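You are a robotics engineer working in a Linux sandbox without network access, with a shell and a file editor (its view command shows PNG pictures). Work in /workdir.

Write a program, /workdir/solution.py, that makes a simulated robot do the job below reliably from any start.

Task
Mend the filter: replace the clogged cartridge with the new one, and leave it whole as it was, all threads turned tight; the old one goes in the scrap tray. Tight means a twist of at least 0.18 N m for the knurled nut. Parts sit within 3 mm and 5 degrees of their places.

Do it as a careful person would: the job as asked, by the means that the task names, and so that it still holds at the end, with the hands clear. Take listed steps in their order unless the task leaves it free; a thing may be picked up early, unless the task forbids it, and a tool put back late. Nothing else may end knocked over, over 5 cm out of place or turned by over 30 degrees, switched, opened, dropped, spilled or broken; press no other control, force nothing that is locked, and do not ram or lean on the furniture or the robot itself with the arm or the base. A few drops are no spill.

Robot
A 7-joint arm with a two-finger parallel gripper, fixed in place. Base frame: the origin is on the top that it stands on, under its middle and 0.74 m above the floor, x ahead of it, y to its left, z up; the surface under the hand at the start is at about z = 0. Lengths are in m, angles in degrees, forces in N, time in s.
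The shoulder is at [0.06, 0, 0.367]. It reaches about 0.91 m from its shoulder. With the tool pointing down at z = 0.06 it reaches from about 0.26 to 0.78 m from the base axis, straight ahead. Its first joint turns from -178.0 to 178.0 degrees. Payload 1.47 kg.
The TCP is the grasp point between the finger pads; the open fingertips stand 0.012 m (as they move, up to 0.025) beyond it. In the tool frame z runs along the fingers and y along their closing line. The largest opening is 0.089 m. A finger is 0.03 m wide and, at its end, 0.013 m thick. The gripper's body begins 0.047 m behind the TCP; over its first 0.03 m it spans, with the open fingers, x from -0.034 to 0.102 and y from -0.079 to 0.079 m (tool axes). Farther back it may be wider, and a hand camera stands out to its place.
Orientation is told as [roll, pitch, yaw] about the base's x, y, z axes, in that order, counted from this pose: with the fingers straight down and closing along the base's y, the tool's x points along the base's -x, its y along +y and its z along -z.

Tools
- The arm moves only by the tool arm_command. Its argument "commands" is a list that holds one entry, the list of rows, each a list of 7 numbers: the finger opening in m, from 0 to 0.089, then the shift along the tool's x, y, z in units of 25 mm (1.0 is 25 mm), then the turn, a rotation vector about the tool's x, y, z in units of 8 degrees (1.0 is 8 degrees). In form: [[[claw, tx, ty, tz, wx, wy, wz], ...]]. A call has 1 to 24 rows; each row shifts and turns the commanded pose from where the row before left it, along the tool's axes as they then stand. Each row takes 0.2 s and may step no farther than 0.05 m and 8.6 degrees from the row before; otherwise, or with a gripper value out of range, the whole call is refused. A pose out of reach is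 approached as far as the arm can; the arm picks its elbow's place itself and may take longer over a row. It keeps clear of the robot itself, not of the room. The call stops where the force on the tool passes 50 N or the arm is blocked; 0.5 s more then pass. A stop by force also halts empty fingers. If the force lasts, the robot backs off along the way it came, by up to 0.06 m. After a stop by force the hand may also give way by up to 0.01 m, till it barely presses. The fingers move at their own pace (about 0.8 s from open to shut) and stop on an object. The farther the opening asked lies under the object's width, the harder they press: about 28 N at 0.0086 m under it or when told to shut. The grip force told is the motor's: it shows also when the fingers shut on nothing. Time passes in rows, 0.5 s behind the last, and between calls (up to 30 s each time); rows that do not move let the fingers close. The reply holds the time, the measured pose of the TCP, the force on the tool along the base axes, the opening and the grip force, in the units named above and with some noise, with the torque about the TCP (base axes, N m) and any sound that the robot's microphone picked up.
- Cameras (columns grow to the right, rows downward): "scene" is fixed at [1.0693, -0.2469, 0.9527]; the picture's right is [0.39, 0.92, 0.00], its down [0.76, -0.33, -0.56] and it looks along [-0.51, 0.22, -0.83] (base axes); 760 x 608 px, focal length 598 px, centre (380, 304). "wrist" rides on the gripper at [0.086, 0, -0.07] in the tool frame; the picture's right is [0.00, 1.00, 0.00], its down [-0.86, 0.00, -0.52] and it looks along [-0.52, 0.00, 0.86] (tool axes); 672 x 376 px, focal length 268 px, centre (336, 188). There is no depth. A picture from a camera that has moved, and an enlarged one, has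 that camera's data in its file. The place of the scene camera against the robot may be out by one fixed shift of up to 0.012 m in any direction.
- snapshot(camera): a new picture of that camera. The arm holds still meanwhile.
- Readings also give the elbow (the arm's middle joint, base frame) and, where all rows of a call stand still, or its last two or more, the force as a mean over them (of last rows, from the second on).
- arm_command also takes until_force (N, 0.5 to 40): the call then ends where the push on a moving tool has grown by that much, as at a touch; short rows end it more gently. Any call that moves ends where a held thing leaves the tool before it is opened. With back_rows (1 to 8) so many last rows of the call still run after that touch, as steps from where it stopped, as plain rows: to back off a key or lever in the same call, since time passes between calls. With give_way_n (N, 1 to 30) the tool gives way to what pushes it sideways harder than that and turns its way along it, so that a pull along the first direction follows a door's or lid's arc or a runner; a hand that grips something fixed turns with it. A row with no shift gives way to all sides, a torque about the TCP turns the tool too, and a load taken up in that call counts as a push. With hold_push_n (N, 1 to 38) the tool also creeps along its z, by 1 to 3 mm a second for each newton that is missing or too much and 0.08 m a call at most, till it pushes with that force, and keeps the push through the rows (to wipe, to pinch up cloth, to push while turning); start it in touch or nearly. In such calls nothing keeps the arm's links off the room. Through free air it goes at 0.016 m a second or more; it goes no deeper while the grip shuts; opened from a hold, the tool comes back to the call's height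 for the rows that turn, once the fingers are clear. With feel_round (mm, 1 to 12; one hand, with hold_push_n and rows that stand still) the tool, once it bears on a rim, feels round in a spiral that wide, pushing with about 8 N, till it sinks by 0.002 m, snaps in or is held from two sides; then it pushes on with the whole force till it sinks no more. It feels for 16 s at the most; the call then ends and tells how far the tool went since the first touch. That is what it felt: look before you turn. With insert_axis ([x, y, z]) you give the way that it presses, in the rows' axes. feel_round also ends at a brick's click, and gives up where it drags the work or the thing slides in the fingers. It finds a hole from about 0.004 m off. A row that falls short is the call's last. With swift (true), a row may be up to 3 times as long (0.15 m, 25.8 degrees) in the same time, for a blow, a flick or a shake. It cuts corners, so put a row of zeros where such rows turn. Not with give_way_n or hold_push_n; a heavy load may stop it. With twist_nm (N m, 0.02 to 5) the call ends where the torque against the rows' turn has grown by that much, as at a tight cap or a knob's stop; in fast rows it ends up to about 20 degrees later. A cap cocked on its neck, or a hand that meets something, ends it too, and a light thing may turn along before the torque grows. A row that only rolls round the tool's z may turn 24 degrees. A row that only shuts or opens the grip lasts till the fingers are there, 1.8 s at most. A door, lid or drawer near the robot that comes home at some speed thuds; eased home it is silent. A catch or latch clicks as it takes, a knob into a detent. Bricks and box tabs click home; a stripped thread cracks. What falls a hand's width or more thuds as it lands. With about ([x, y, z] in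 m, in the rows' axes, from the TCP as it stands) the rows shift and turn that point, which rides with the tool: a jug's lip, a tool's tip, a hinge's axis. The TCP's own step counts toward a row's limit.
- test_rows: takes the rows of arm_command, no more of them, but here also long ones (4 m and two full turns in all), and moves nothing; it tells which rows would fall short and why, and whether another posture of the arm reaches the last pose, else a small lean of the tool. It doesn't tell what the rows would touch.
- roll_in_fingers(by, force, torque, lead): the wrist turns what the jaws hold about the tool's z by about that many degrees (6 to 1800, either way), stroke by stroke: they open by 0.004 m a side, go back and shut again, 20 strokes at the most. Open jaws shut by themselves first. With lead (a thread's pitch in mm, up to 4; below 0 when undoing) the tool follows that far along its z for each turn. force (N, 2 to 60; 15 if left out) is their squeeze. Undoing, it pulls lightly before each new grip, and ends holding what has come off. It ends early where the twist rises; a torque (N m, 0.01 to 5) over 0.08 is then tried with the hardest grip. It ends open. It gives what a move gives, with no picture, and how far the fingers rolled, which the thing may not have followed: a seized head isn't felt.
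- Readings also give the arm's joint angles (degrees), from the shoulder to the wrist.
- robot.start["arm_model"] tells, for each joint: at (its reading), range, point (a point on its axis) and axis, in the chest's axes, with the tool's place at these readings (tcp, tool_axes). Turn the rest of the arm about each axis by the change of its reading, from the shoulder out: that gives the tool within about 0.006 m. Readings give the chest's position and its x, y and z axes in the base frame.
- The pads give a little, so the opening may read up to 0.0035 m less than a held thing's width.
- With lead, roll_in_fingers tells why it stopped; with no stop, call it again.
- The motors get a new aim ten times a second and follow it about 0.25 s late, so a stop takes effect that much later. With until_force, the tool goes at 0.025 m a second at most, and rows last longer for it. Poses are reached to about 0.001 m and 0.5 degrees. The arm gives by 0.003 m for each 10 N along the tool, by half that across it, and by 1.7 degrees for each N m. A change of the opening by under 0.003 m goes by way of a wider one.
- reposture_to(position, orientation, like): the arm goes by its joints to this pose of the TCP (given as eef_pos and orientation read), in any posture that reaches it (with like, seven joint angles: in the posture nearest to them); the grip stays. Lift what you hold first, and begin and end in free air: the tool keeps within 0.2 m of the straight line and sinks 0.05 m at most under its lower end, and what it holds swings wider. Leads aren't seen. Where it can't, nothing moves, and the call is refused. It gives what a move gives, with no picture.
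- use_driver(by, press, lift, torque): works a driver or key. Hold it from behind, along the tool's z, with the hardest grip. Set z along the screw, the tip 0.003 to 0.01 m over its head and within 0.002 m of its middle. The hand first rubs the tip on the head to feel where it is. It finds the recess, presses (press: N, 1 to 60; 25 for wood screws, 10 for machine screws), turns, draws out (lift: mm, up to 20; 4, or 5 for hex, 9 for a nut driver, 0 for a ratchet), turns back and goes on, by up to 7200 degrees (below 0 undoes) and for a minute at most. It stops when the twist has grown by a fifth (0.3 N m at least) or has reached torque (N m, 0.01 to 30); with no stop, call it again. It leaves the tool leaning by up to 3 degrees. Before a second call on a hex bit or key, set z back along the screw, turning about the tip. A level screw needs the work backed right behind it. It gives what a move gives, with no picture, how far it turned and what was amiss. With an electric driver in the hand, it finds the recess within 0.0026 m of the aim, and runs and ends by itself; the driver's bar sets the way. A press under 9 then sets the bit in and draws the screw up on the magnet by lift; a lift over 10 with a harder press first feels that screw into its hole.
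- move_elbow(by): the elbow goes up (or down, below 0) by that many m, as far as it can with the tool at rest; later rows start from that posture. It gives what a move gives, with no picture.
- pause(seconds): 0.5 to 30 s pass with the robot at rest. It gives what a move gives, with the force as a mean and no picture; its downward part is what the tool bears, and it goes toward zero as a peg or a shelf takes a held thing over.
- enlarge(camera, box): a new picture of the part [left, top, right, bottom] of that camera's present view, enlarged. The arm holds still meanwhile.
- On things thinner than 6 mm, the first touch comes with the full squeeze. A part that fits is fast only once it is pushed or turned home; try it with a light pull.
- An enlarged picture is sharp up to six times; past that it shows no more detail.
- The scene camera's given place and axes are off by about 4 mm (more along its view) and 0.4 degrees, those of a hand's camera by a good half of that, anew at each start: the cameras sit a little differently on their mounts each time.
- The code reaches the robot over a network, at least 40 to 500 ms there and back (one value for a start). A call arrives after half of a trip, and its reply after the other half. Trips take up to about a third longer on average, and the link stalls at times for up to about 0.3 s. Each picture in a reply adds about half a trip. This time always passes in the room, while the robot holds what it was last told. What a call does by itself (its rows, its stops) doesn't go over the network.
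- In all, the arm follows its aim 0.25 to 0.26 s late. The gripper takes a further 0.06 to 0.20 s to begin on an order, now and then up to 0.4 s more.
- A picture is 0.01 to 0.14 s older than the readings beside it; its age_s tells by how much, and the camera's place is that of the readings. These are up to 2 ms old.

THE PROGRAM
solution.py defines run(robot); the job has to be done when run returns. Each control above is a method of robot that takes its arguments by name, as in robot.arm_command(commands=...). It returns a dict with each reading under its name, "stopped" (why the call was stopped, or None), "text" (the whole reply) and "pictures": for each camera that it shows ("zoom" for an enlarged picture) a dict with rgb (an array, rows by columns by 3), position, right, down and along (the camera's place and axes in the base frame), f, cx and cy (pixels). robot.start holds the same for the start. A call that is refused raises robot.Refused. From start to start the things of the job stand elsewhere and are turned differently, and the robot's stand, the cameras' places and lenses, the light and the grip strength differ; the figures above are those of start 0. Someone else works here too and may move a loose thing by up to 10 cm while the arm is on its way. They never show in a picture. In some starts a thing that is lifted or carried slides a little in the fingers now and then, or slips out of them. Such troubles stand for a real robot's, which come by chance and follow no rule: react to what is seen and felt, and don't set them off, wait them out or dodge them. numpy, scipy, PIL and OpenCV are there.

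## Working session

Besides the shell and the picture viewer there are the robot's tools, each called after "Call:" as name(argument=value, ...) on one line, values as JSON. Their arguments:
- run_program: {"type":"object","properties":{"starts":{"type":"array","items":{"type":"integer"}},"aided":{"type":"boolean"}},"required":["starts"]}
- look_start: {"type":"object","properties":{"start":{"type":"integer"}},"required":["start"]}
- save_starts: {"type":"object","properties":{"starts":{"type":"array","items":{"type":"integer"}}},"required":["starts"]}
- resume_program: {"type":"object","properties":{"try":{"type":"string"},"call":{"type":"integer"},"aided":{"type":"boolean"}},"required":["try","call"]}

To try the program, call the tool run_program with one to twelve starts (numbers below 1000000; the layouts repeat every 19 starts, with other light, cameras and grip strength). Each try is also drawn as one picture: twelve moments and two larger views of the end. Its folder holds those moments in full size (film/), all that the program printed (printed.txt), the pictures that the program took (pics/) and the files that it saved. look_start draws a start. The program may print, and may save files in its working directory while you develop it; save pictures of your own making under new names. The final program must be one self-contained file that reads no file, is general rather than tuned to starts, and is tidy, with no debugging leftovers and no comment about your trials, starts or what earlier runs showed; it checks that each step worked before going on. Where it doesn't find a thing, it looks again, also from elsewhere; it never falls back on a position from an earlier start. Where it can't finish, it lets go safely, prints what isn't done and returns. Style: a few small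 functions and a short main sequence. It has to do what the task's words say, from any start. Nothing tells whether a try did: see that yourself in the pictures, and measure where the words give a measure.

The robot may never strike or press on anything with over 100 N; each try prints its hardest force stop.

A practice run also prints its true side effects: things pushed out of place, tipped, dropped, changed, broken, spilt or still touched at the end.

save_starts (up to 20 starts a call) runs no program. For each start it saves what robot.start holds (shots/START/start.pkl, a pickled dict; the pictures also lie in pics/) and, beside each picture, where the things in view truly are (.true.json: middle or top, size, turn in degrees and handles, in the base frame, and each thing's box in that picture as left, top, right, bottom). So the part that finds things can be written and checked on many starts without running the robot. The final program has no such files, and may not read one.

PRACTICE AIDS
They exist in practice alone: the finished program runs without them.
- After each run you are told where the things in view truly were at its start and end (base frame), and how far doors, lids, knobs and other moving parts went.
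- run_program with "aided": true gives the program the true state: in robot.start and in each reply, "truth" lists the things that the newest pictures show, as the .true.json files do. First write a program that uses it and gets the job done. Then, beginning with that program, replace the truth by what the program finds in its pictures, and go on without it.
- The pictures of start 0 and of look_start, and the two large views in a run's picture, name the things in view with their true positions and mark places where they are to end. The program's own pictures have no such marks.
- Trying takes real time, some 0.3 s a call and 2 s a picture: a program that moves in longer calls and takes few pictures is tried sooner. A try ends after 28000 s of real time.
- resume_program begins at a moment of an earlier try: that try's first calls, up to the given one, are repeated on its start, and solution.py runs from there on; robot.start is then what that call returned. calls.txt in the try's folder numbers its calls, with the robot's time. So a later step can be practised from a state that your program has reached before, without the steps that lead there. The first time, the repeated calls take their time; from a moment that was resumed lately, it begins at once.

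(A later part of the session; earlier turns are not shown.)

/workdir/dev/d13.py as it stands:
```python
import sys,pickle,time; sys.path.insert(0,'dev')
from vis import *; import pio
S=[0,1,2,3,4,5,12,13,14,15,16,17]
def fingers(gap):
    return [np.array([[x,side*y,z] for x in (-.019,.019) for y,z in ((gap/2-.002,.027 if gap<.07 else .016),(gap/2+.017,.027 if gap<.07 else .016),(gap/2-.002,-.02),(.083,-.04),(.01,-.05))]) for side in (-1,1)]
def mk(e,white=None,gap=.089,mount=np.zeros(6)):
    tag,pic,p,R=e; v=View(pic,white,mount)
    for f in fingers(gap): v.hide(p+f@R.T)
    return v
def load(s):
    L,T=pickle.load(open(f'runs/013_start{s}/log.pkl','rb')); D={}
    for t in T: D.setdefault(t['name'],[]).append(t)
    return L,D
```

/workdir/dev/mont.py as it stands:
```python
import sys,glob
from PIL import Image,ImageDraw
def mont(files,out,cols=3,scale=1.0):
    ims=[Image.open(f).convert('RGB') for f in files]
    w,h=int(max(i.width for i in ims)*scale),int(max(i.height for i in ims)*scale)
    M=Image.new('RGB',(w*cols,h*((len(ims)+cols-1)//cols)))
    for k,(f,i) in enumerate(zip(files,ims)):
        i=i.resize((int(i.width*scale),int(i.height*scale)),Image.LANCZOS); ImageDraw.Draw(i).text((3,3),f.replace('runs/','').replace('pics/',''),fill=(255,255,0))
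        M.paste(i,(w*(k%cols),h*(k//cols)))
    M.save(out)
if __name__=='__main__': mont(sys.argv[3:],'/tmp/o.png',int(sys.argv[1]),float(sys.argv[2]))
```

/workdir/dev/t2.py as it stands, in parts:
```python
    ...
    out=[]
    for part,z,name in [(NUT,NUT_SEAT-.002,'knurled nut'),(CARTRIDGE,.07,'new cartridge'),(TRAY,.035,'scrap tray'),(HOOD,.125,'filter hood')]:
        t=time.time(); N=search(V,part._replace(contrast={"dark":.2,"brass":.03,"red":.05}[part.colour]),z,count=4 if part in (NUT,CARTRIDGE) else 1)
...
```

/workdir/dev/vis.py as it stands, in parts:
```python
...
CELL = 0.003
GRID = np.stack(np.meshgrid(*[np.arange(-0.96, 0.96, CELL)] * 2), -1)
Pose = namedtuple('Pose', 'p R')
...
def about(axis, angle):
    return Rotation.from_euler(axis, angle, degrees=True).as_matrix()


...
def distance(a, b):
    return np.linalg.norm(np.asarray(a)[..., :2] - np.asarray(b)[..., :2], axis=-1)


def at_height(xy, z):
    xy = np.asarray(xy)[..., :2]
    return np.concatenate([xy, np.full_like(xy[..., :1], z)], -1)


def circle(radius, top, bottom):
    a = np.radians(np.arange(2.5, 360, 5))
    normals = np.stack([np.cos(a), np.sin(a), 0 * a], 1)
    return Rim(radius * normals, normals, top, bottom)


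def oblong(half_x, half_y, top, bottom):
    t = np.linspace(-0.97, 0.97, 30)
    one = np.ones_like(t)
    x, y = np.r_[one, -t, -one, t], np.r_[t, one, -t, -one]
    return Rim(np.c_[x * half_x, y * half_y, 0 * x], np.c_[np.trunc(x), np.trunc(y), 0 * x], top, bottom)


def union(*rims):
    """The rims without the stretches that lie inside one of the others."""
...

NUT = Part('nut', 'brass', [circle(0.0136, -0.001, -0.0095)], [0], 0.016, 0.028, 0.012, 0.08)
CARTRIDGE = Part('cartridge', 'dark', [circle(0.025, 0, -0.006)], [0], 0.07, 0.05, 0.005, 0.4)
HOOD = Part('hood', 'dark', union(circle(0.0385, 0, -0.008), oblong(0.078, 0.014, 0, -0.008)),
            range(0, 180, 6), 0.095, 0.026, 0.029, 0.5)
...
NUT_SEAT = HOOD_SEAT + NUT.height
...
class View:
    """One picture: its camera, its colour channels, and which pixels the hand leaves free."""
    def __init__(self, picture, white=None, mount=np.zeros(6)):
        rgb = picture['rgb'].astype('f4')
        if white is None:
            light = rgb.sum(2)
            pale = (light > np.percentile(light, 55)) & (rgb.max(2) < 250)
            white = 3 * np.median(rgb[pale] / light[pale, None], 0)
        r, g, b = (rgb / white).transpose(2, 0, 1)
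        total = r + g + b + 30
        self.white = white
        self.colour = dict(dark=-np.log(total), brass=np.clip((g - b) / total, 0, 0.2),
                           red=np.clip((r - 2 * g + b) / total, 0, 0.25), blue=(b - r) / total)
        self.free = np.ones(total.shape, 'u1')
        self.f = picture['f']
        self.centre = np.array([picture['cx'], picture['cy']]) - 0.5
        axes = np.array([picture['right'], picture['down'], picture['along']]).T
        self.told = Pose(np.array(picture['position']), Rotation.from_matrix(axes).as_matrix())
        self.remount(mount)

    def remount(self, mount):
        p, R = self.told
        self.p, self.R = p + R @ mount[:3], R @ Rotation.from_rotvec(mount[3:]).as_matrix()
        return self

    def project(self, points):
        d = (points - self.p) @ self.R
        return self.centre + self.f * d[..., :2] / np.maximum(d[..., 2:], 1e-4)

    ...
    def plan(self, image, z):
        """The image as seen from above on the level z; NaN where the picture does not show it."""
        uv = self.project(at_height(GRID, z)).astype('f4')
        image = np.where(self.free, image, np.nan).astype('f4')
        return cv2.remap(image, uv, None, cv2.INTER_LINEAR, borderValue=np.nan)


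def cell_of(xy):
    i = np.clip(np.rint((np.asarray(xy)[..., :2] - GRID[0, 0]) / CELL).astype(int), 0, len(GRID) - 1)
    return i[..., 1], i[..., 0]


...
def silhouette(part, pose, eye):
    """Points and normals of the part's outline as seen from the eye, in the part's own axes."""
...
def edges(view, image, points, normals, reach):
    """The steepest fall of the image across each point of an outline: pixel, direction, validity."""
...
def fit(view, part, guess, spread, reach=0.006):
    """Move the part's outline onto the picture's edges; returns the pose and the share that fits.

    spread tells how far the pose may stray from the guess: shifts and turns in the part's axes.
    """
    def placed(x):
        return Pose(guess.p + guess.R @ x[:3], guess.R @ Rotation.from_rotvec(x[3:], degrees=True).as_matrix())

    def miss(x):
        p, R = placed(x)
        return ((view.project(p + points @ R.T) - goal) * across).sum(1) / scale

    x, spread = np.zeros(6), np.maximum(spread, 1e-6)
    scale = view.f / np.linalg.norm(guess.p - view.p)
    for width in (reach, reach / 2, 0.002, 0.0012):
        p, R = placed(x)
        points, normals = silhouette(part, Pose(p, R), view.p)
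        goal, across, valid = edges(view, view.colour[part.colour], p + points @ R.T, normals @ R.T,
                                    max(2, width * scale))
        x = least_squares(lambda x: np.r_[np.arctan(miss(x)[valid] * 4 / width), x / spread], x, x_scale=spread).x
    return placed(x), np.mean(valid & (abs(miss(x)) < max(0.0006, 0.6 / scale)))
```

```bash
cd /workdir; cat >> dev/vis.py <<'EOF'


# ---------------------------------------------------------------- room on the bench

def spread_out(mask, by):
    return clear_of(mask) <= by


def clear_of(mask):
    return cv2.distanceTransform((~mask).astype('u1'), cv2.DIST_L2, 5) * CELL


def room(views):
    """Maps of the distance to the end of the bare bench top, and to anything that may be tall."""
    bare = low = np.zeros(GRID.shape[:2], bool)
    for view in views:
        dark, brass, red, blue = (cv2.GaussianBlur(image, (0, 0), 1) for image in view.colour.values())
        edgy = np.hypot(*np.gradient(dark)) > 0.035
        tinted = (brass > 0.025) | (red > 0.06) | (blue > 0.12)
        plain = view.plan(~edgy & ~tinted & (dark < np.percentile(dark, 25) + 1.0), 0) > 0.9
        bare = bare | spread_out(clear_of(~plain) > 0.021, 0.021)
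        low = low | spread_out(clear_of(~(view.plan(tinted, 0) > 0.5)) > 0.005, 0.015)
    return clear_of(~bare), clear_of(~(bare | low))
EOF
cat > dev/t3.py <<'EOF'
from d13 import *
ims=[]
for s in S:
    L,T=load(s); V=[mk(e) for e in L if e[0]=='survey']
    E=[e for e in L if e[0]=='survey']
    V=[mk(e,V[0].white) for e in E]
    B,H=room(V)
    rgb=np.nanmedian([np.stack([v.plan(e[1]['rgb'][...,k],0) for k in range(3)],-1) for v,e in zip(V,E)],0)
    rgb=np.nan_to_num(rgb)*.8
    rgb[B>0]+=[0,40,0]; rgb[B>.05]+=[0,30,60]; rgb[H==0]=rgb[H==0]*.7+[70,0,70]
    i,j=cell_of(T['filter hood'][0]['centre'])
    rgb=np.pad(rgb,((200,200),(200,200),(0,0)))[i+200-135:i+200+135,j+200-135:j+200+135][::-1]
    ims.append(cv2.resize(rgb.clip(0,255).astype('u1'),None,fx=1.5,fy=1.5))
cv2.imwrite('/tmp/o.png',np.vstack([np.hstack(ims[k:k+4]) for k in (0,4,8)])[...,::-1])
EOF
python3 dev/t3.py 2>&1 | grep -v -i warn
```

```text
  rgb=np.nanmedian([np.stack([v.plan(e[1]['rgb'][...,k],0) for k in range(3)],-1) for v,e in zip(V,E)],0)
```

View /tmp/o.png

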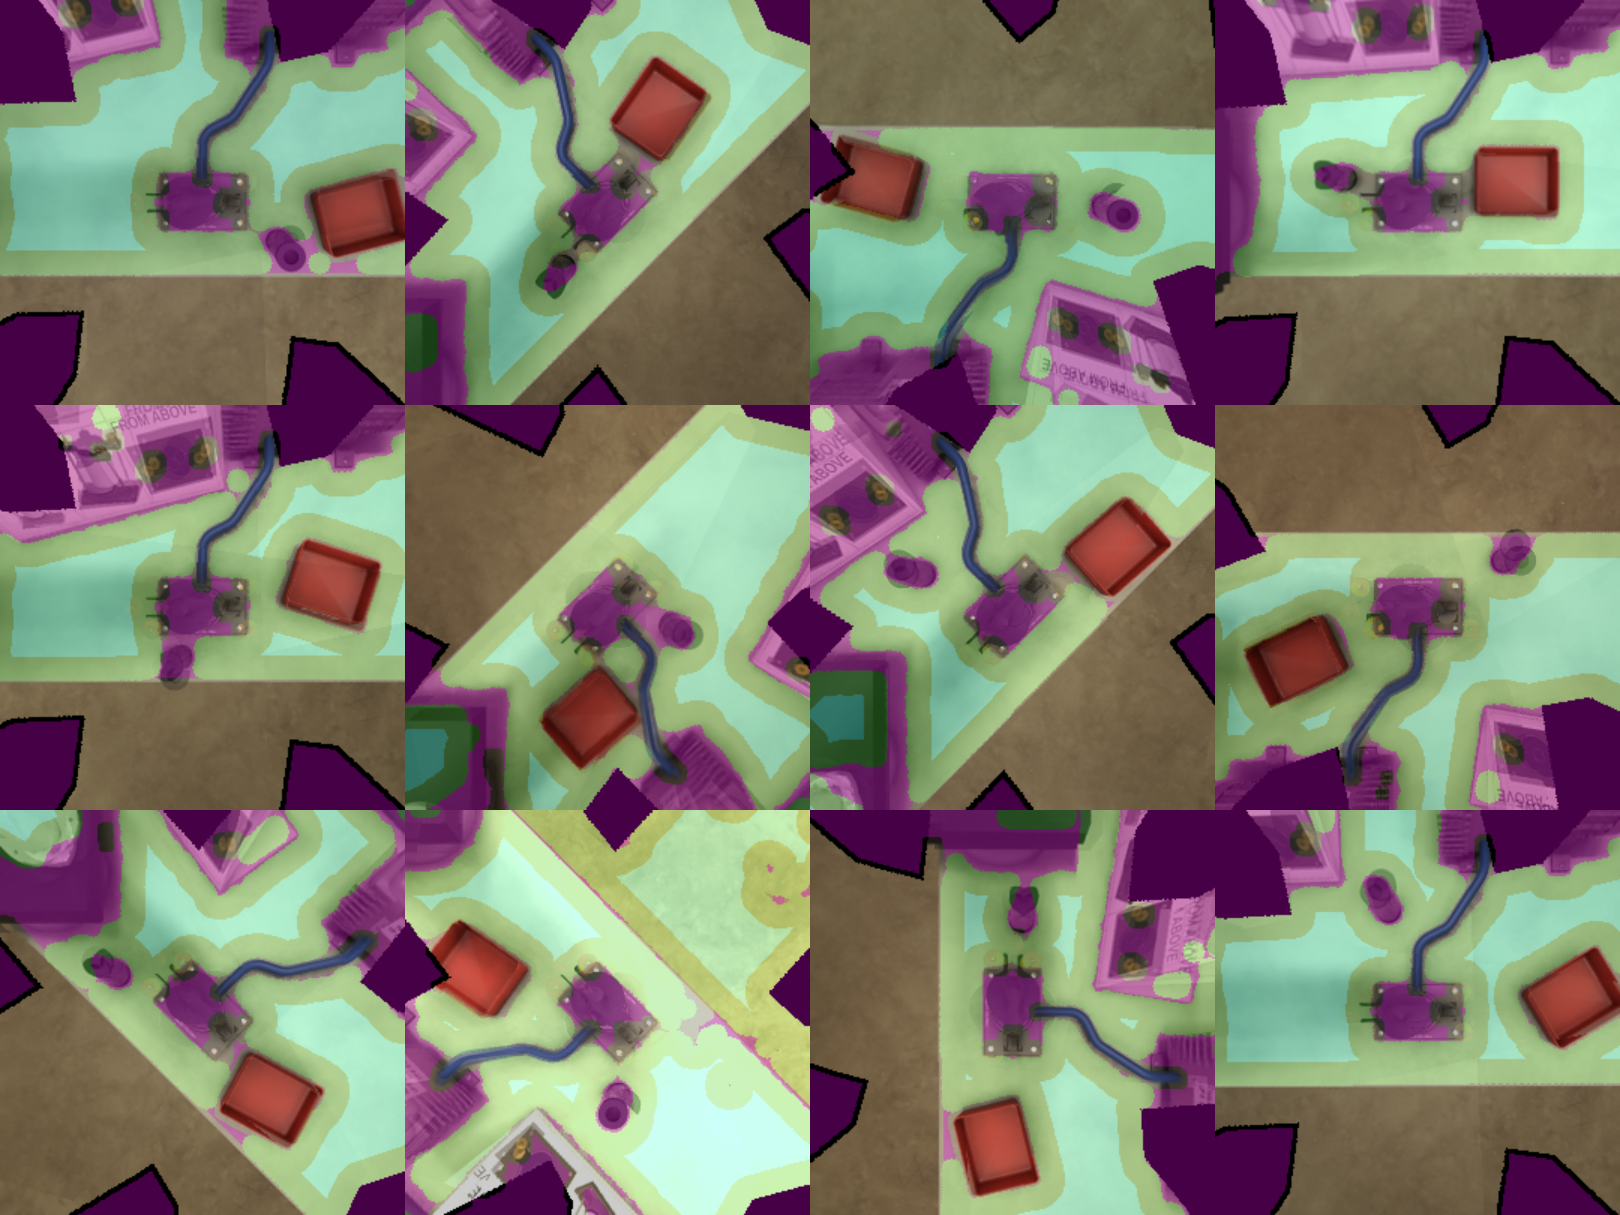

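```bash
cd /workdir; cat > dev/t4.py <<'EOF'
from d13 import *
for s in S:
    L,T=load(s); E=[e for e in L if e[0]=='survey']
    o=[]
    for e in E:
        rgb=e[1]['rgb'].astype('f4'); light=rgb.sum(2); v=View(e[1])
        pale=(light>np.percentile(light,70)); 
        o.append('%s sat%.2f p75=%d'%(np.round(v.white,3),(rgb.max(2)>=250).mean(),np.percentile(light,75)/3))
    print(s,' | '.join(o))
EOF
python3 dev/t4.py; python3 dev/mont.py 3 0.8 $(ls runs/013_start15/pics/*wrist.png | tail -n +2 | head -3) $(ls runs/013_start15/pics/*zoom.png | sed -n '3p;6p;13p')
```

```text
0 [1.061 1.017 0.923] sat0.00 p75=156 | [1.066 1.02  0.917] sat0.00 p75=152 | [1.062 1.017 0.922] sat0.00 p75=164
1 [1.071 1.026 0.902] sat0.00 p75=172 | [1.075 1.027 0.899] sat0.00 p75=141 | [1.071 1.025 0.903] sat0.00 p75=178
2 [1.029 1.051 0.918] sat0.00 p75=164 | [1.03  1.053 0.917] sat0.00 p75=166 | [1.036 1.056 0.911] sat0.00 p75=142
3 [1.043 1.039 0.917] sat0.07 p75=187 | [1.048 1.041 0.913] sat0.00 p75=176 | [1.044 1.039 0.916] sat0.04 p75=200
4 [1.081 1.034 0.886] sat0.00 p75=166 | [1.089 1.037 0.876] sat0.00 p75=145 | [1.083 1.034 0.883] sat0.06 p75=190
5 [1.112 1.024 0.865] sat0.00 p75=144 | [1.107 1.024 0.868] sat0.00 p75=190 | [1.118 1.027 0.861] sat0.00 p75=146
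12 [1.086 1.028 0.886] sat0.01 p75=167 | [1.091 1.029 0.881] sat0.00 p75=141 | [1.085 1.028 0.886] sat0.00 p75=173
13 [1.118 1.016 0.866] sat0.00 p75=150 | [1.114 1.016 0.869] sat0.00 p75=174 | [1.122 1.017 0.862] sat0.00 p75=149
14 [1.081 1.03  0.888] sat0.01 p75=169 | [1.086 1.031 0.885] sat0.00 p75=157 | [1.082 1.029 0.889] sat0.01 p75=193
15 [1.196 1.034 0.769] sat0.14 p75=199 | [1.049 1.02  0.932] sat0.47 p75=245 | [1.099 1.028 0.872] sat0.41 p75=234
16 [1.098 1.024 0.878] sat0.00 p75=163 | [1.106 1.026 0.87 ] sat0.00 p75=151 | [1.1   1.024 0.875] sat0.00 p75=185
17 [1.074 1.027 0.898] sat0.00 p75=174 | [1.079 1.029 0.893] sat0.00 p75=145 | [1.076 1.027 0.897] sat0.00 p75=170
```

View /tmp/o.png

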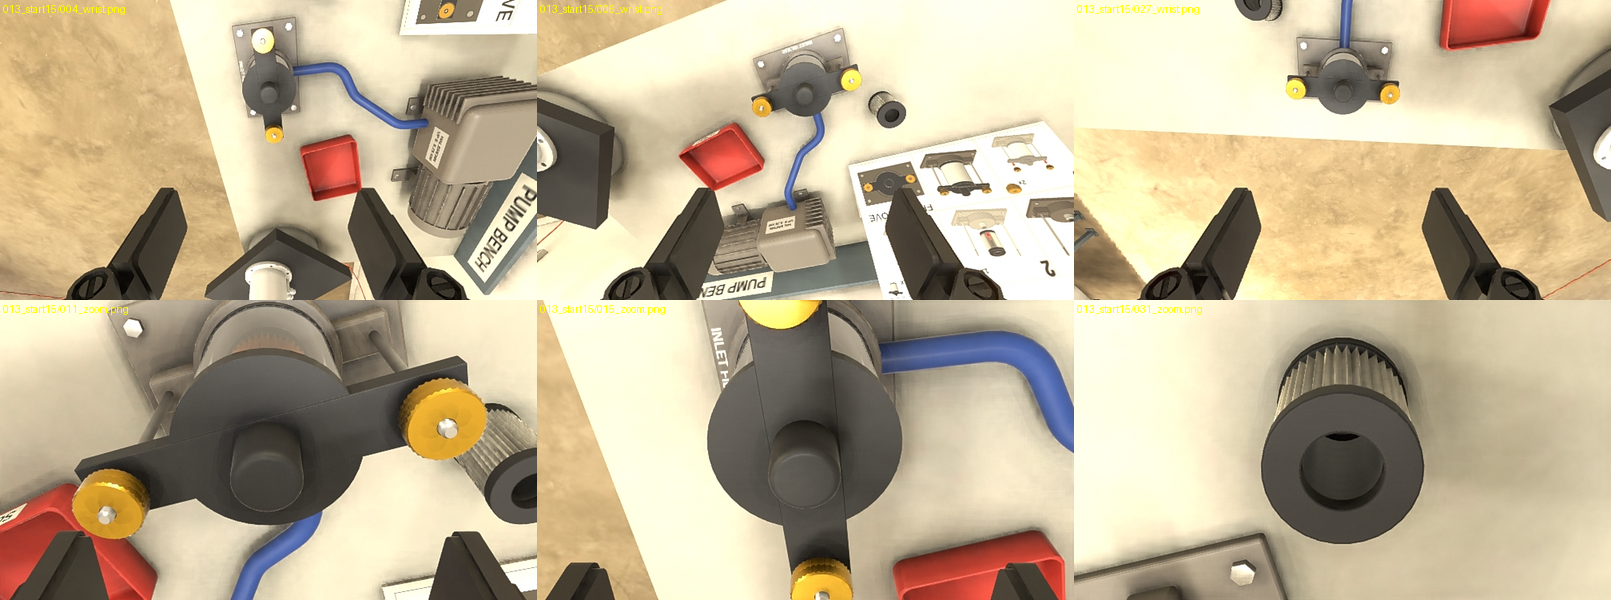

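```bash
cd /workdir; python3 - <<'EOF'
s=open('dev/vis.py').read()
s=s.replace('''            light = rgb.sum(2)
            pale = (light > np.percentile(light, 55)) & (rgb.max(2) < 250)
            white = 3 * np.median(rgb[pale] / light[pale, None], 0)
        r, g, b = (rgb / white).transpose(2, 0, 1)
        total = r + g + b + 30
''','''            middle = rgb[:len(rgb) * 2 // 3, rgb.shape[1] // 3:-rgb.shape[1] // 3]
            white = np.median(middle[middle.sum(2) >= np.percentile(middle.sum(2), 65)], 0)
        r, g, b = (rgb / white / 3).transpose(2, 0, 1)
        total = r + g + b + 0.05
''')
a=s.index('def room(')
s=s[:a]+'''def room(views, centre):
    """Maps of the distance to the end of the bare bench top, and to anything that may be tall."""
    plain = low = np.zeros(GRID.shape[:2], bool)
    for view in views:
        dark, brass, red, blue = (cv2.GaussianBlur(image, (0, 0), 1) for image in view.colour.values())
        tinted = (brass > 0.025) | (red > 0.06) | (blue > 0.12)
        smooth = view.plan(~tinted & (dark < 0.9) & (np.hypot(*np.gradient(dark)) < 0.035), 0) > 0.9
        patches = cv2.connectedComponents(smooth.astype('u1'), connectivity=4)[1]
        plain = plain | shrunk_and_grown(smooth & np.isin(patches, patches[distance(GRID, centre) < 0.11]), 0.02, 0.02)
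        low = low | shrunk_and_grown(view.plan(tinted, 0) > 0.5, 0.005, 0.015)
    return clear_of(~plain), clear_of(~(plain | low))
'''
s=s.replace('''def spread_out(mask, by):
    return clear_of(mask) <= by


''','').replace('def room(','''def shrunk_and_grown(mask, shrink, grow):
    return clear_of(clear_of(~mask) > shrink) <= grow


def room(''')
open('dev/vis.py','w').write(s)
EOF
sed -i "s/room(V)/room(V,T['filter hood'][0]['centre'])/" dev/t3.py; python3 dev/t3.py 2>/dev/null
cat > dev/t5.py <<'EOF'
from d13 import *
def studs(x): return at_height(x[:2]+np.outer([1,-1],[np.cos(x[2]),np.sin(x[2])])*.064,NUT_SEAT)
def calib(V,x0,part,verbose=False):
    mount=np.zeros(6); x=np.array(x0)
    for it in range(2):
        obs=[]
        for v in V:
            for k,s in enumerate(studs(x)):
                pose,share=fit(v.remount(mount),part,Pose(s,np.eye(3)),[.005,.005,0,0,0,0],.005 if it==0 else .003)
                if share>.4: obs.append((v,k,v.project(pose.p),v.f/np.linalg.norm(s-v.p),share))
        def res(y): return np.concatenate([(v.remount(y[3:]).project(studs(y)[k])-uv)/sc for v,k,uv,sc,_ in obs])
        y=least_squares(lambda y:np.r_[np.arctan(res(y)/.0004),y[3:]/[.003,.003,.003,.005,.005,.005]],np.r_[x,mount],x_scale=1e-3).x
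        x,mount=y[:3],y[3:]
    return x,mount,res(y).std(),[o[4] for o in obs]
if __name__=='__main__':
  for s in S:
    L,T=load(s); E=[e for e in L if e[0]=='survey']; w=mk(E[0]).white
    V=[mk(e,w) for e in E]+[mk(e,w) for e in L if e[0]=='hood' and e[3][2,2]<-.99]
    V2=[mk(e,w) for e in E]+[mk(e,w) for e in L if e[0]=='nut' and e[3][2,2]<-.99]
    h=T['filter hood'][0]; x0=[*h['centre'][:2],np.radians(h['yaw'])]
    for VV in (V,V2):
        t=time.time(); x,m,r,sh=calib(VV,x0,NUT)
        print(s,'d',np.round((x[:2]-x0[:2])*1000,1),'yaw %.2f'%np.degrees(x[2]-x0[2]),'mount',np.round(m[:3]*1000,1),np.round(np.degrees(m[3:]),2),'rms %.2f'%(r*1000),len(sh),np.round(np.min(sh),2),np.round(np.mean(sh),2),'%.1fs'%(time.time()-t))
EOF
python3 dev/t5.py
```

```text
0 d [-0.5 -0.4] yaw -0.02 mount [-0.6 -0.3 -1.3] [-0.07  0.1   0.07] rms 0.24 11 0.4 0.61 2.7s
0 d [-0.5 -0.4] yaw -0.07 mount [-0.6 -0.2 -1.2] [-0.07  0.1   0.07] rms 0.25 11 0.53 0.76 2.5s
1 d [-0.3 -0.1] yaw 0.22 mount [-0.1  0.3 -1.3] [-0.01 -0.06 -0.03] rms 0.59 11 0.44 0.63 2.1s
1 d [-0.3 -0.1] yaw 0.26 mount [-0.   0.4 -1.5] [ 0.   -0.07 -0.04] rms 0.50 12 0.44 0.77 2.2s
2 d [-0.4  0.3] yaw 0.06 mount [ 2.7 -0.8 -2. ] [ 0.15 -0.04 -0.06] rms 0.52 12 0.42 0.64 2.8s
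2 d [-0.4  0.4] yaw 0.10 mount [ 2.7 -0.6 -2.2] [ 0.16 -0.03 -0.05] rms 0.38 12 0.46 0.74 2.5s
3 d [0.3 0.5] yaw -0.06 mount [0.4 1.3 1.3] [-0.02 -0.12 -0.07] rms 0.41 10 0.51 0.63 3.0s
3 d [0.2 0.4] yaw -0.13 mount [0.4 1.5 1.5] [ 0.03 -0.12 -0.06] rms 0.31 11 0.51 0.75 2.5s
4 d [-0.3  0. ] yaw 0.29 mount [ 1.9 -2.  -0.2] [-0.16 -0.14 -0.11] rms 0.38 12 0.42 0.58 2.6s
4 d [-0.4  0. ] yaw 0.31 mount [ 1.9 -1.8 -0.2] [-0.13 -0.13 -0.11] rms 0.33 12 0.42 0.72 2.4s
5 d [ 0.7 -0.4] yaw -0.24 mount [ 0.   0.1 -2. ] [-0.1   0.3   0.18] rms 0.51 11 0.42 0.64 2.5s
5 d [ 0.6 -0.4] yaw -0.23 mount [ 0.2  0.2 -1.9] [-0.08  0.27  0.17] rms 0.43 11 0.61 0.79 2.5s
12 d [0.2 0.7] yaw 0.30 mount [-1.6  0.2  4.6] [ 0.01 -0.06 -0.01] rms 0.29 10 0.5 0.69 2.7s
12 d [0.1 0.6] yaw 0.30 mount [-1.6  0.5  4.3] [ 0.08 -0.05 -0.01] rms 0.27 11 0.62 0.74 3.4s
13 d [ 0.4 -0.5] yaw 0.17 mount [ 1.9 -1.4  2.5] [ 0.1  -0.07 -0.07] rms 0.40 12 0.42 0.62 2.1s
13 d [ 0.3 -0.4] yaw 0.23 mount [ 1.8 -1.1  2.3] [ 0.14 -0.05 -0.06] rms 0.30 12 0.4 0.72 2.4s
14 d [-0.5  0.7] yaw 0.24 mount [ 1.5  0.1 -0. ] [-0.1  -0.02 -0.04] rms 0.24 10 0.53 0.66 2.0s
14 d [-0.5  0.6] yaw 0.26 mount [ 1.5  0.2 -0.2] [-0.08 -0.02 -0.04] rms 0.30 12 0.4 0.74 2.2s
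15 d [ 0.2 -0. ] yaw 0.14 mount [ 0.6 -0.3  1.5] [-0.07 -0.   -0.  ] rms 0.56 11 0.43 0.62 2.6s
15 d [ 0. -0.] yaw 0.08 mount [ 0.6 -0.4  1.6] [-0.11 -0.03 -0.02] rms 0.49 12 0.44 0.71 2.9s
16 d [-0.2  0.2] yaw -0.06 mount [-1.1  0.9  1.2] [-0.11  0.04  0.04] rms 0.41 11 0.47 0.62 2.1s
16 d [-0.2  0.3] yaw -0.12 mount [-1.2  0.8  1.3] [-0.13  0.06  0.05] rms 0.37 12 0.46 0.74 2.5s
17 d [-0.1  0.4] yaw 0.15 mount [-0.1 -0.7  1.7] [-0.08  0.08  0.04] rms 0.26 10 0.47 0.63 2.1s
17 d [-0.1  0.4] yaw 0.19 mount [-0.2 -0.7  1.7] [-0.07  0.08  0.05] rms 0.15 11 0.54 0.74 3.2s
```

View /tmp/o.png

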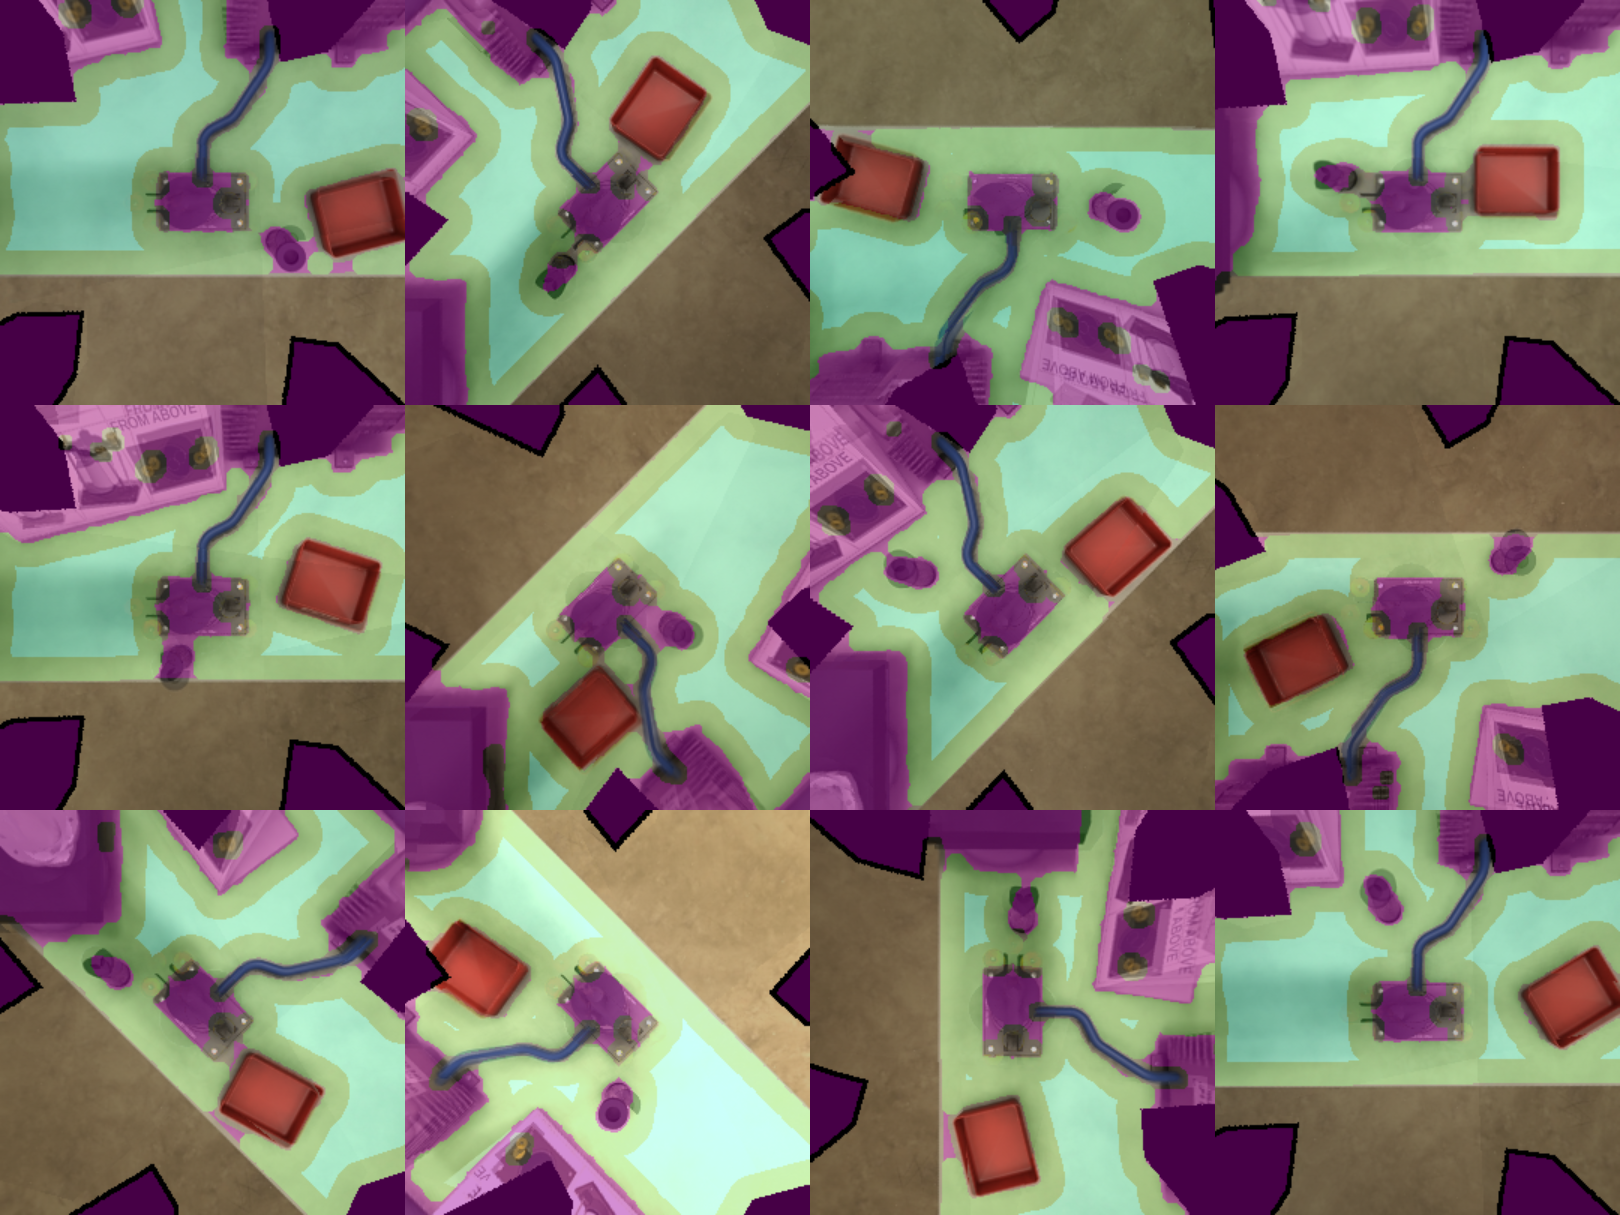

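```bash
cd /workdir; cat > dev/draw.py <<'EOF'
from vis import *
def overlay(v,rgb,part,pose,half,size=330,reach=.0012,chan=False):
    pts,nrm=silhouette(part,pose,v.p); P=pose.p+pts@pose.R.T; sc=v.f/np.linalg.norm(pose.p-v.p)
    goal,ac,ok=edges(v,v.colour[part.colour],P,nrm@pose.R.T,max(2,reach*sc))
    c=v.project(P).mean(0); k=size/(2*half*sc)
    M=np.array([[k,0,size/2-k*c[0]],[0,k,size/2-k*c[1]]])
    if chan:
        g=v.colour[part.colour]; rgb=np.repeat((255*(g-g.min())/(g.max()-g.min())).astype('u1')[...,None],3,2)
    im=cv2.warpAffine(np.ascontiguousarray(rgb),M,(size,size),flags=cv2.INTER_CUBIC)
    for q in v.project(P): cv2.circle(im,tuple(np.rint((M@[*q,1])*8).astype(int)),8,(0,255,0),-1,cv2.LINE_AA,3)
    for q in goal[ok]: cv2.circle(im,tuple(np.rint((M@[*q,1])*8).astype(int)),8,(255,0,255),-1,cv2.LINE_AA,3)
    return im
def sheet(ims,cols):
    ims=ims+[ims[0]*0]*(-len(ims)%cols)
    cv2.imwrite('/tmp/o.png',np.vstack([np.hstack(ims[k:k+cols]) for k in range(0,len(ims),cols)])[...,::-1])
EOF
cat > dev/t6.py <<'EOF'
from t5 import *; from draw import *
ims=[]
for s in (1,15):
    L,T=load(s); E=[e for e in L if e[0]=='survey']; w=mk(E[0]).white
    E=E[1:2]+[e for e in L if e[0]=='nut' and e[3][2,2]<-.99]; V=[mk(e,w) for e in E]
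    h=T['filter hood'][0]; x0=[*h['centre'][:2],np.radians(h['yaw'])]
    x,m,r,sh=calib(V,x0,NUT)
    A=[];B=[]
    for i,(v,e) in enumerate(zip(V,E)):
        if i==3: continue
        v.remount(m); k=0 if i==0 else (i-1)%2
        pose,_=fit(v,NUT,Pose(studs(x)[k],np.eye(3)),[.005,.005,0,0,0,0])
        A.append(overlay(v,e[1]['rgb'],NUT,pose,.02,270)); B.append(overlay(v,e[1]['rgb'],NUT,pose,.02,270,chan=True))
    ims+=A+B
sheet(ims,6)
EOF
python3 dev/t6.py
```

```text
(no output)
```

View /tmp/o.png

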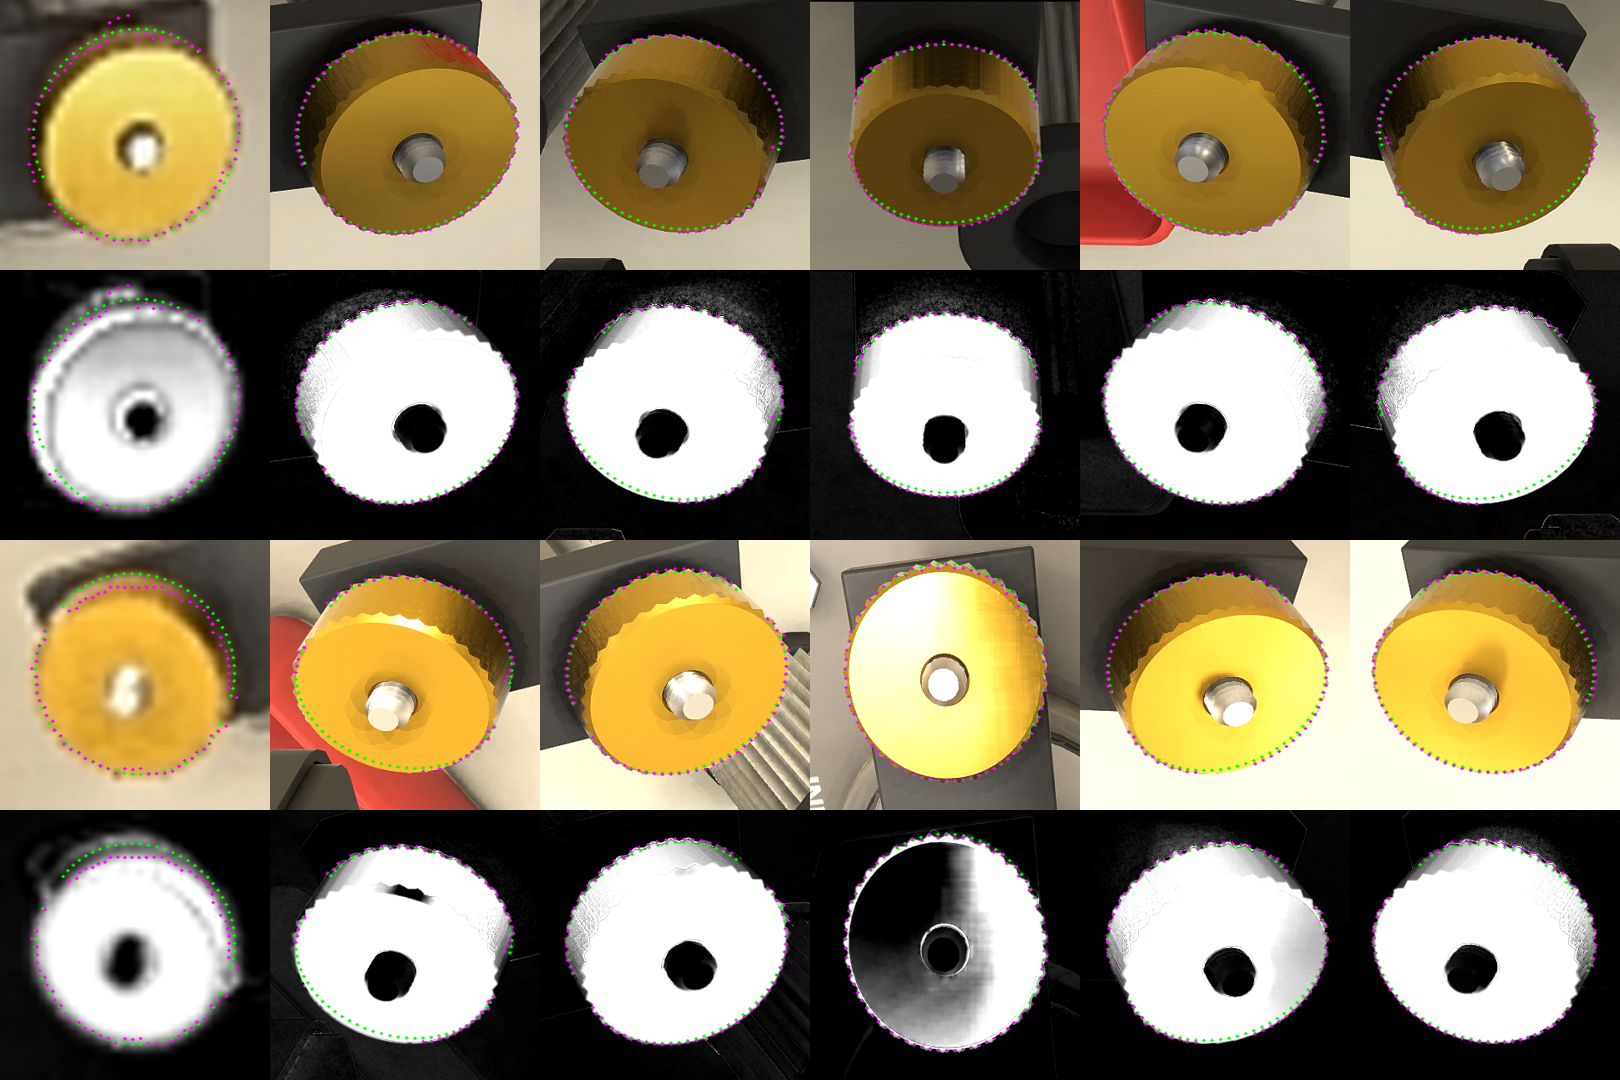

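```bash
cd /workdir; sed -i 's/np.r_\[np.arctan(miss(x)\[valid\] \* 4 \/ width), x \/ spread\]/np.r_[np.arcsinh(miss(x)[valid] * 3 \/ width), x \/ spread]/' dev/vis.py; cat > dev/t7.py <<'EOF'
from t5 import *; from draw import *
def fitdims(cases,make,d0,free):
    d=np.array(d0,float)
    for it in range(3):
        G=[]
        for v,pose in cases:
            part=make(d); pose,sh=fit(v,part,pose,free,.004)
            pts,nrm=silhouette(part,pose,v.p); sc=v.f/np.linalg.norm(pose.p-v.p)
            goal,ac,ok=edges(v,v.colour[part.colour],pose.p+pts@pose.R.T,nrm@pose.R.T,.0015*sc)
            def m(dd,x):
                R=pose.R@Rotation.from_rotvec(x[3:],degrees=True).as_matrix()
                return ((v.project(pose.p+pose.R@x[:3]+silhouette(make(dd,d),pose,v.p)[0]@R.T)-goal)*ac).sum(1)[ok]/sc
            r=m(d,np.zeros(6)); w=1/np.sqrt(1+(r/.0003)**2)
            Jd=np.array([(m(d+1e-5*e,np.zeros(6))-r)/1e-5 for e in np.eye(len(d))]).T*w[:,None]
            Jx=np.array([(m(d,1e-5*e)-r)/1e-5 for e,f in zip(np.eye(6),free) if f]).T*w[:,None]
            P=np.eye(len(r))-Jx@np.linalg.pinv(Jx); G.append((P@Jd,P@(r*w),sh))
        A=np.vstack([g[0] for g in G]+[np.eye(len(d))*.3]); b=np.concatenate([g[1] for g in G]+[np.zeros(len(d))])
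        d=d-np.linalg.lstsq(A,b,rcond=None)[0]; print(np.round(d*1000,2),'rms',np.round(b.std()*1000,3),'share',np.round(np.mean([g[2] for g in G]),2),np.round(np.min([g[2] for g in G]),2))
    return d
if __name__=='__main__':
    cases=[];cc=[]
    for s in S:
        L,T=load(s); w=mk(L[0]).white
        E=[e for e in L if e[0]=='nut']; V=[mk(e,w) for e in E]
        h=T['filter hood'][0]; x0=[*h['centre'][:2],np.radians(h['yaw'])]
        x,m,r,sh=calib(V,x0,NUT)
        cases+=[(v.remount(m),Pose(studs(x)[i%2],np.eye(3))) for i,v in enumerate(V)]
        cc+=[(mk(e,w,mount=m),Pose(at_height(T['new cartridge'][0]['centre'],.07),np.eye(3))) for e in L if e[0]=='cart']
    fitdims(cases,lambda d,_=None:NUT._replace(rims=[circle(d[0],-.0005,d[1])]),[.0137,-.011],[.005,.005,0,0,0,0])
    d=fitdims(cc,lambda d,_=None:CARTRIDGE._replace(rims=[circle(d[0],0,d[1])]),[.025,-.006],[.005,.005,0,0,0,0])
    part=CARTRIDGE._replace(rims=[circle(d[0],0,d[1])]); ims=[]
    for v,p in cc:
        q,sh=fit(v,part,p,[.005,.005,0,0,0,0]); print(np.round((q.p-p.p)*1000,1),round(sh,2),end=' ')
        g=np.exp(-v.colour['dark']); ims.append(overlay(v,np.repeat((np.sqrt(g)*230).clip(0,255).astype('u1')[...,None],3,2),part,q,.04,270))
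    sheet(ims,6)
EOF
python3 dev/t7.py
```

```text
[ 13.64 -10.23] rms 0.132 share 0.87 0.6
[ 13.62 -10.08] rms 0.134 share 0.93 0.67
[ 13.61 -10.04] rms 0.135 share 0.93 0.68
[24.89 -7.71] rms 0.121 share 0.99 0.93
[24.88 -7.86] rms 0.07 share 0.99 0.96
[24.88 -7.87] rms 0.069 share 0.99 0.96
[-0.   0.2  0. ] 1.0 [-0.5  0.3  0. ] 1.0 [-0.4 -0.4 -0. ] 0.96 [-0.5  0.5 -0. ] 1.0 [-0.4 -0.   0. ] 1.0 [ 0.6  0.4 -0. ] 0.99 [-0.   0.6  0. ] 1.0 [ 0.1 -1.5  0. ] 0.99 [-0.9  0.2 -0. ] 1.0 [-0.3  0.1  0. ] 1.0 [ 0.6  0.5 -0. ] 1.0 [0.3 1.  0. ] 1.0 
```

View /tmp/o.png

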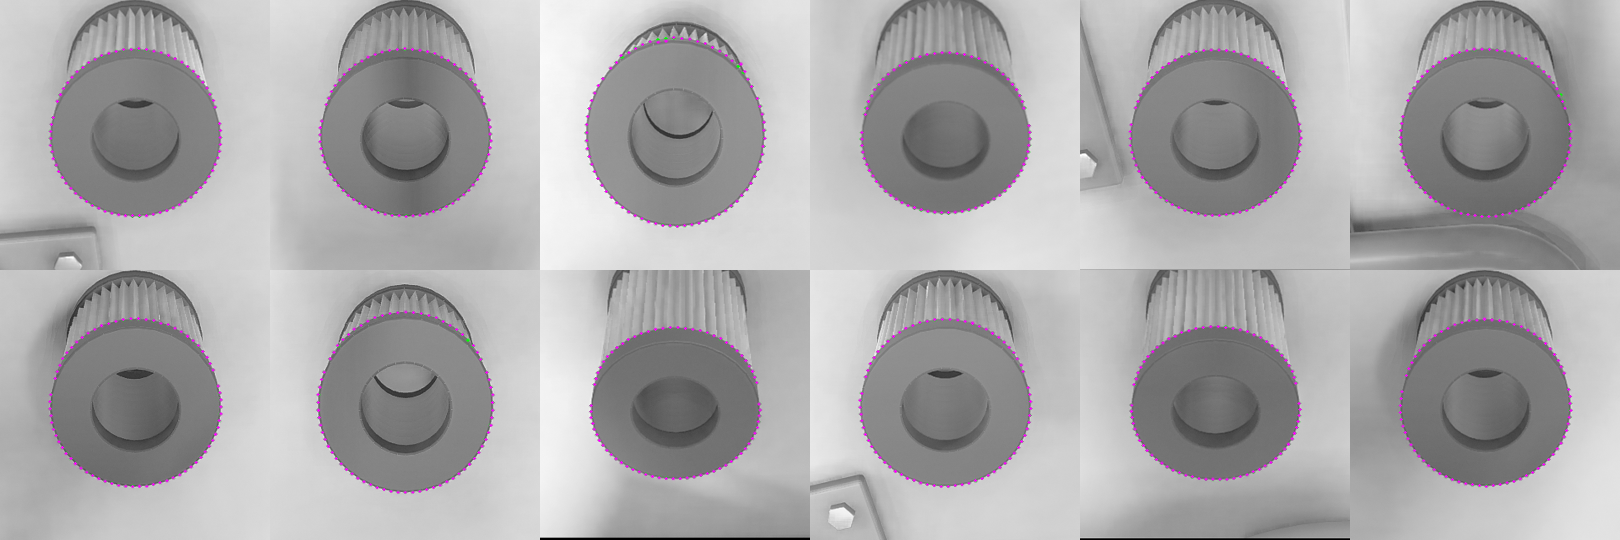

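```bash
cd /workdir; sed -i 's/circle(0.0136, -0.001, -0.0095)/circle(0.0136, -0.0005, -0.01)/; s/circle(0.025, 0, -0.006)/circle(0.0249, 0, -0.008)/' dev/vis.py; cat > dev/t8.py <<'EOF'
from t7 import *
def hood(d,base=None):
    base=d if base is None else base
    mkr=lambda d:[circle(d[0],0,d[1]),oblong(d[2],d[3],0,d[4])]
    B=mkr(base); U=union(*B); out=[]
    for r,b,u in zip(mkr(d),B,U):
        keep=(abs(b.points[:,None]-u.points).sum(2).min(1)<1e-9); out.append(r._replace(points=r.points[keep],normals=r.normals[keep]))
    return HOOD._replace(rims=out)
cases=[];rg=[]
for s in S:
    L,T=load(s); w=mk(L[0]).white
    h=T['filter hood'][0]; x0=[*h['centre'][:2],np.radians(h['yaw'])]
    for tag in ('nut','hood'):
        E=[e for e in L if e[0]==tag and e[3][2,2]<-.99]; V=[mk(e,w) for e in E]
        x,m,r,sh=calib(V,x0,NUT)
        print(s,tag,'d',np.round((x[:2]-x0[:2])*1000,1),'yaw %.2f'%np.degrees(x[2]-x0[2]),'mount',np.round(m[:3]*1000,1),np.round(np.degrees(m[3:]),2),'rms %.2f'%(r*1000),len(sh),np.round(np.min(sh),2),np.round(np.mean(sh),2))
    cases+=[(v.remount(m),Pose(at_height(x[:2],.125),about('z',np.degrees(x[2])))) for v in V]; rg+=[e[1]['rgb'] for e in E]
d=fitdims(cases,hood,[.0385,-.008,.078,.014,-.008],[.001,.001,0,0,0,.5])
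ims=[]
for k in (0,1,2,27,28,29):
    v,p=cases[k]; q,sh=fit(v,hood(d),p,[.002,.002,0,0,0,1],.003); print(np.round((q.p-p.p)*1000,1),round(sh,2)); ims.append(overlay(v,rg[k],hood(d),q,.085,540))
sheet(ims,3)
EOF
python3 dev/t8.py
```

```text
0 nut d [-0.5 -0.4] yaw 0.02 mount [-0.4 -0.  -1. ] [0.01 0.02 0.02] rms 0.09 6 0.75 0.94
0 hood d [-0.6 -0.3] yaw 0.03 mount [-0.3 -0.  -1.2] [-0.07 -0.01  0.  ] rms 0.16 6 0.4 0.73
1 nut d [-0.4 -0.1] yaw 0.19 mount [-0.1  0.1 -1.5] [-0.08 -0.04 -0.03] rms 0.08 6 0.76 0.93
1 hood d [-0.3 -0.2] yaw 0.11 mount [-0.3  0.3 -1.5] [-0.1  -0.01 -0.  ] rms 0.09 5 0.43 0.75
2 nut d [-0.5  0.5] yaw -0.11 mount [ 2.4 -1.  -2. ] [ 0.02  0.04 -0.02] rms 0.08 6 0.68 0.88
2 hood d [-0.5  0.5] yaw -0.08 mount [ 2.4 -0.9 -2.1] [-0.01  0.01 -0.04] rms 0.12 6 0.53 0.77
3 nut d [0.3 0.3] yaw -0.13 mount [0.3 1.4 1.7] [ 0.02 -0.04 -0.03] rms 0.08 6 0.78 0.92
3 hood d [0.3 0.3] yaw -0.21 mount [0.2 1.4 1.6] [-0.08 -0.02 -0.01] rms 0.07 5 0.49 0.75
4 nut d [-0.4  0. ] yaw 0.22 mount [ 1.5 -1.6 -0.1] [-0.05 -0.01 -0.03] rms 0.09 6 0.72 0.9
4 hood d [-0.5  0. ] yaw 0.20 mount [ 1.6 -1.4 -0.3] [-0.05 -0.02 -0.03] rms 0.17 6 0.43 0.7
5 nut d [ 0.6 -0.5] yaw -0.14 mount [ 0.7  0.5 -1.8] [0.02 0.08 0.04] rms 0.12 6 0.74 0.92
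5 hood d [ 0.5 -0.4] yaw -0.13 mount [ 0.7  0.5 -2. ] [-0.07  0.07  0.03] rms 0.14 6 0.42 0.77
12 nut d [0.2 0.5] yaw 0.22 mount [-1.5  0.2  4.5] [ 0.05 -0.07 -0.02] rms 0.08 6 0.68 0.91
12 hood d [0.2 0.5] yaw 0.15 mount [-1.7  0.2  4.4] [-0.05 -0.02  0.02] rms 0.10 5 0.51 0.77
13 nut d [ 0.3 -0.4] yaw -0.01 mount [ 1.4 -1.5  2.7] [ 0.01  0.02 -0.02] rms 0.13 6 0.74 0.89
13 hood d [ 0.3 -0.4] yaw -0.01 mount [ 1.5 -1.4  2.3] [-0.01  0.   -0.02] rms 0.17 6 0.43 0.71
14 nut d [-0.5  0.7] yaw 0.28 mount [ 1.3  0.2 -0.2] [-0.07  0.04  0.01] rms 0.08 6 0.71 0.91
14 hood d [-0.6  0.7] yaw 0.28 mount [ 1.3  0.4 -0.3] [-0.1   0.04  0.01] rms 0.10 5 0.51 0.76
15 nut d [-0.1  0.1] yaw -0.04 mount [0.4 0.  1.7] [ 0.02  0.01 -0.  ] rms 0.08 6 0.71 0.93
15 hood d [-0.1  0.1] yaw -0.11 mount [ 0.3 -0.   1.6] [-0.07  0.03  0.01] rms 0.07 5 0.53 0.8
16 nut d [-0.1  0.2] yaw -0.14 mount [-1.1  1.2  1.5] [ 0.04 -0.01  0.01] rms 0.11 6 0.75 0.93
16 hood d [-0.1  0.1] yaw -0.17 mount [-1.2  1.2  1.4] [-0.08  0.01  0.02] rms 0.08 5 0.56 0.79
17 nut d [-0.1  0.4] yaw 0.27 mount [ 0.1 -0.3  1.8] [ 0.07 -0.   -0.  ] rms 0.07 6 0.71 0.91
17 hood d [-0.1  0.4] yaw 0.20 mount [ 0.  -0.3  1.7] [-0.04  0.03  0.02] rms 0.07 5 0.47 0.76
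[38.4  -8.56 77.96 13.91 -7.94] rms 0.115 share 0.58 0.49
[38.38 -8.66 77.95 13.89 -7.96] rms 0.11 share 0.58 0.49
[38.38 -8.68 77.95 13.89 -7.97] rms 0.11 share 0.58 0.49
[ 0.  -0.2  0. ] 0.62
[-0.1 -0.1 -0. ] 0.51
[ 0.1  0.2 -0. ] 0.62
[-0.2 -0.2  0. ] 0.62
[-0.   0.3  0. ] 0.54
[ 0.1  0.1 -0. ] 0.66
```

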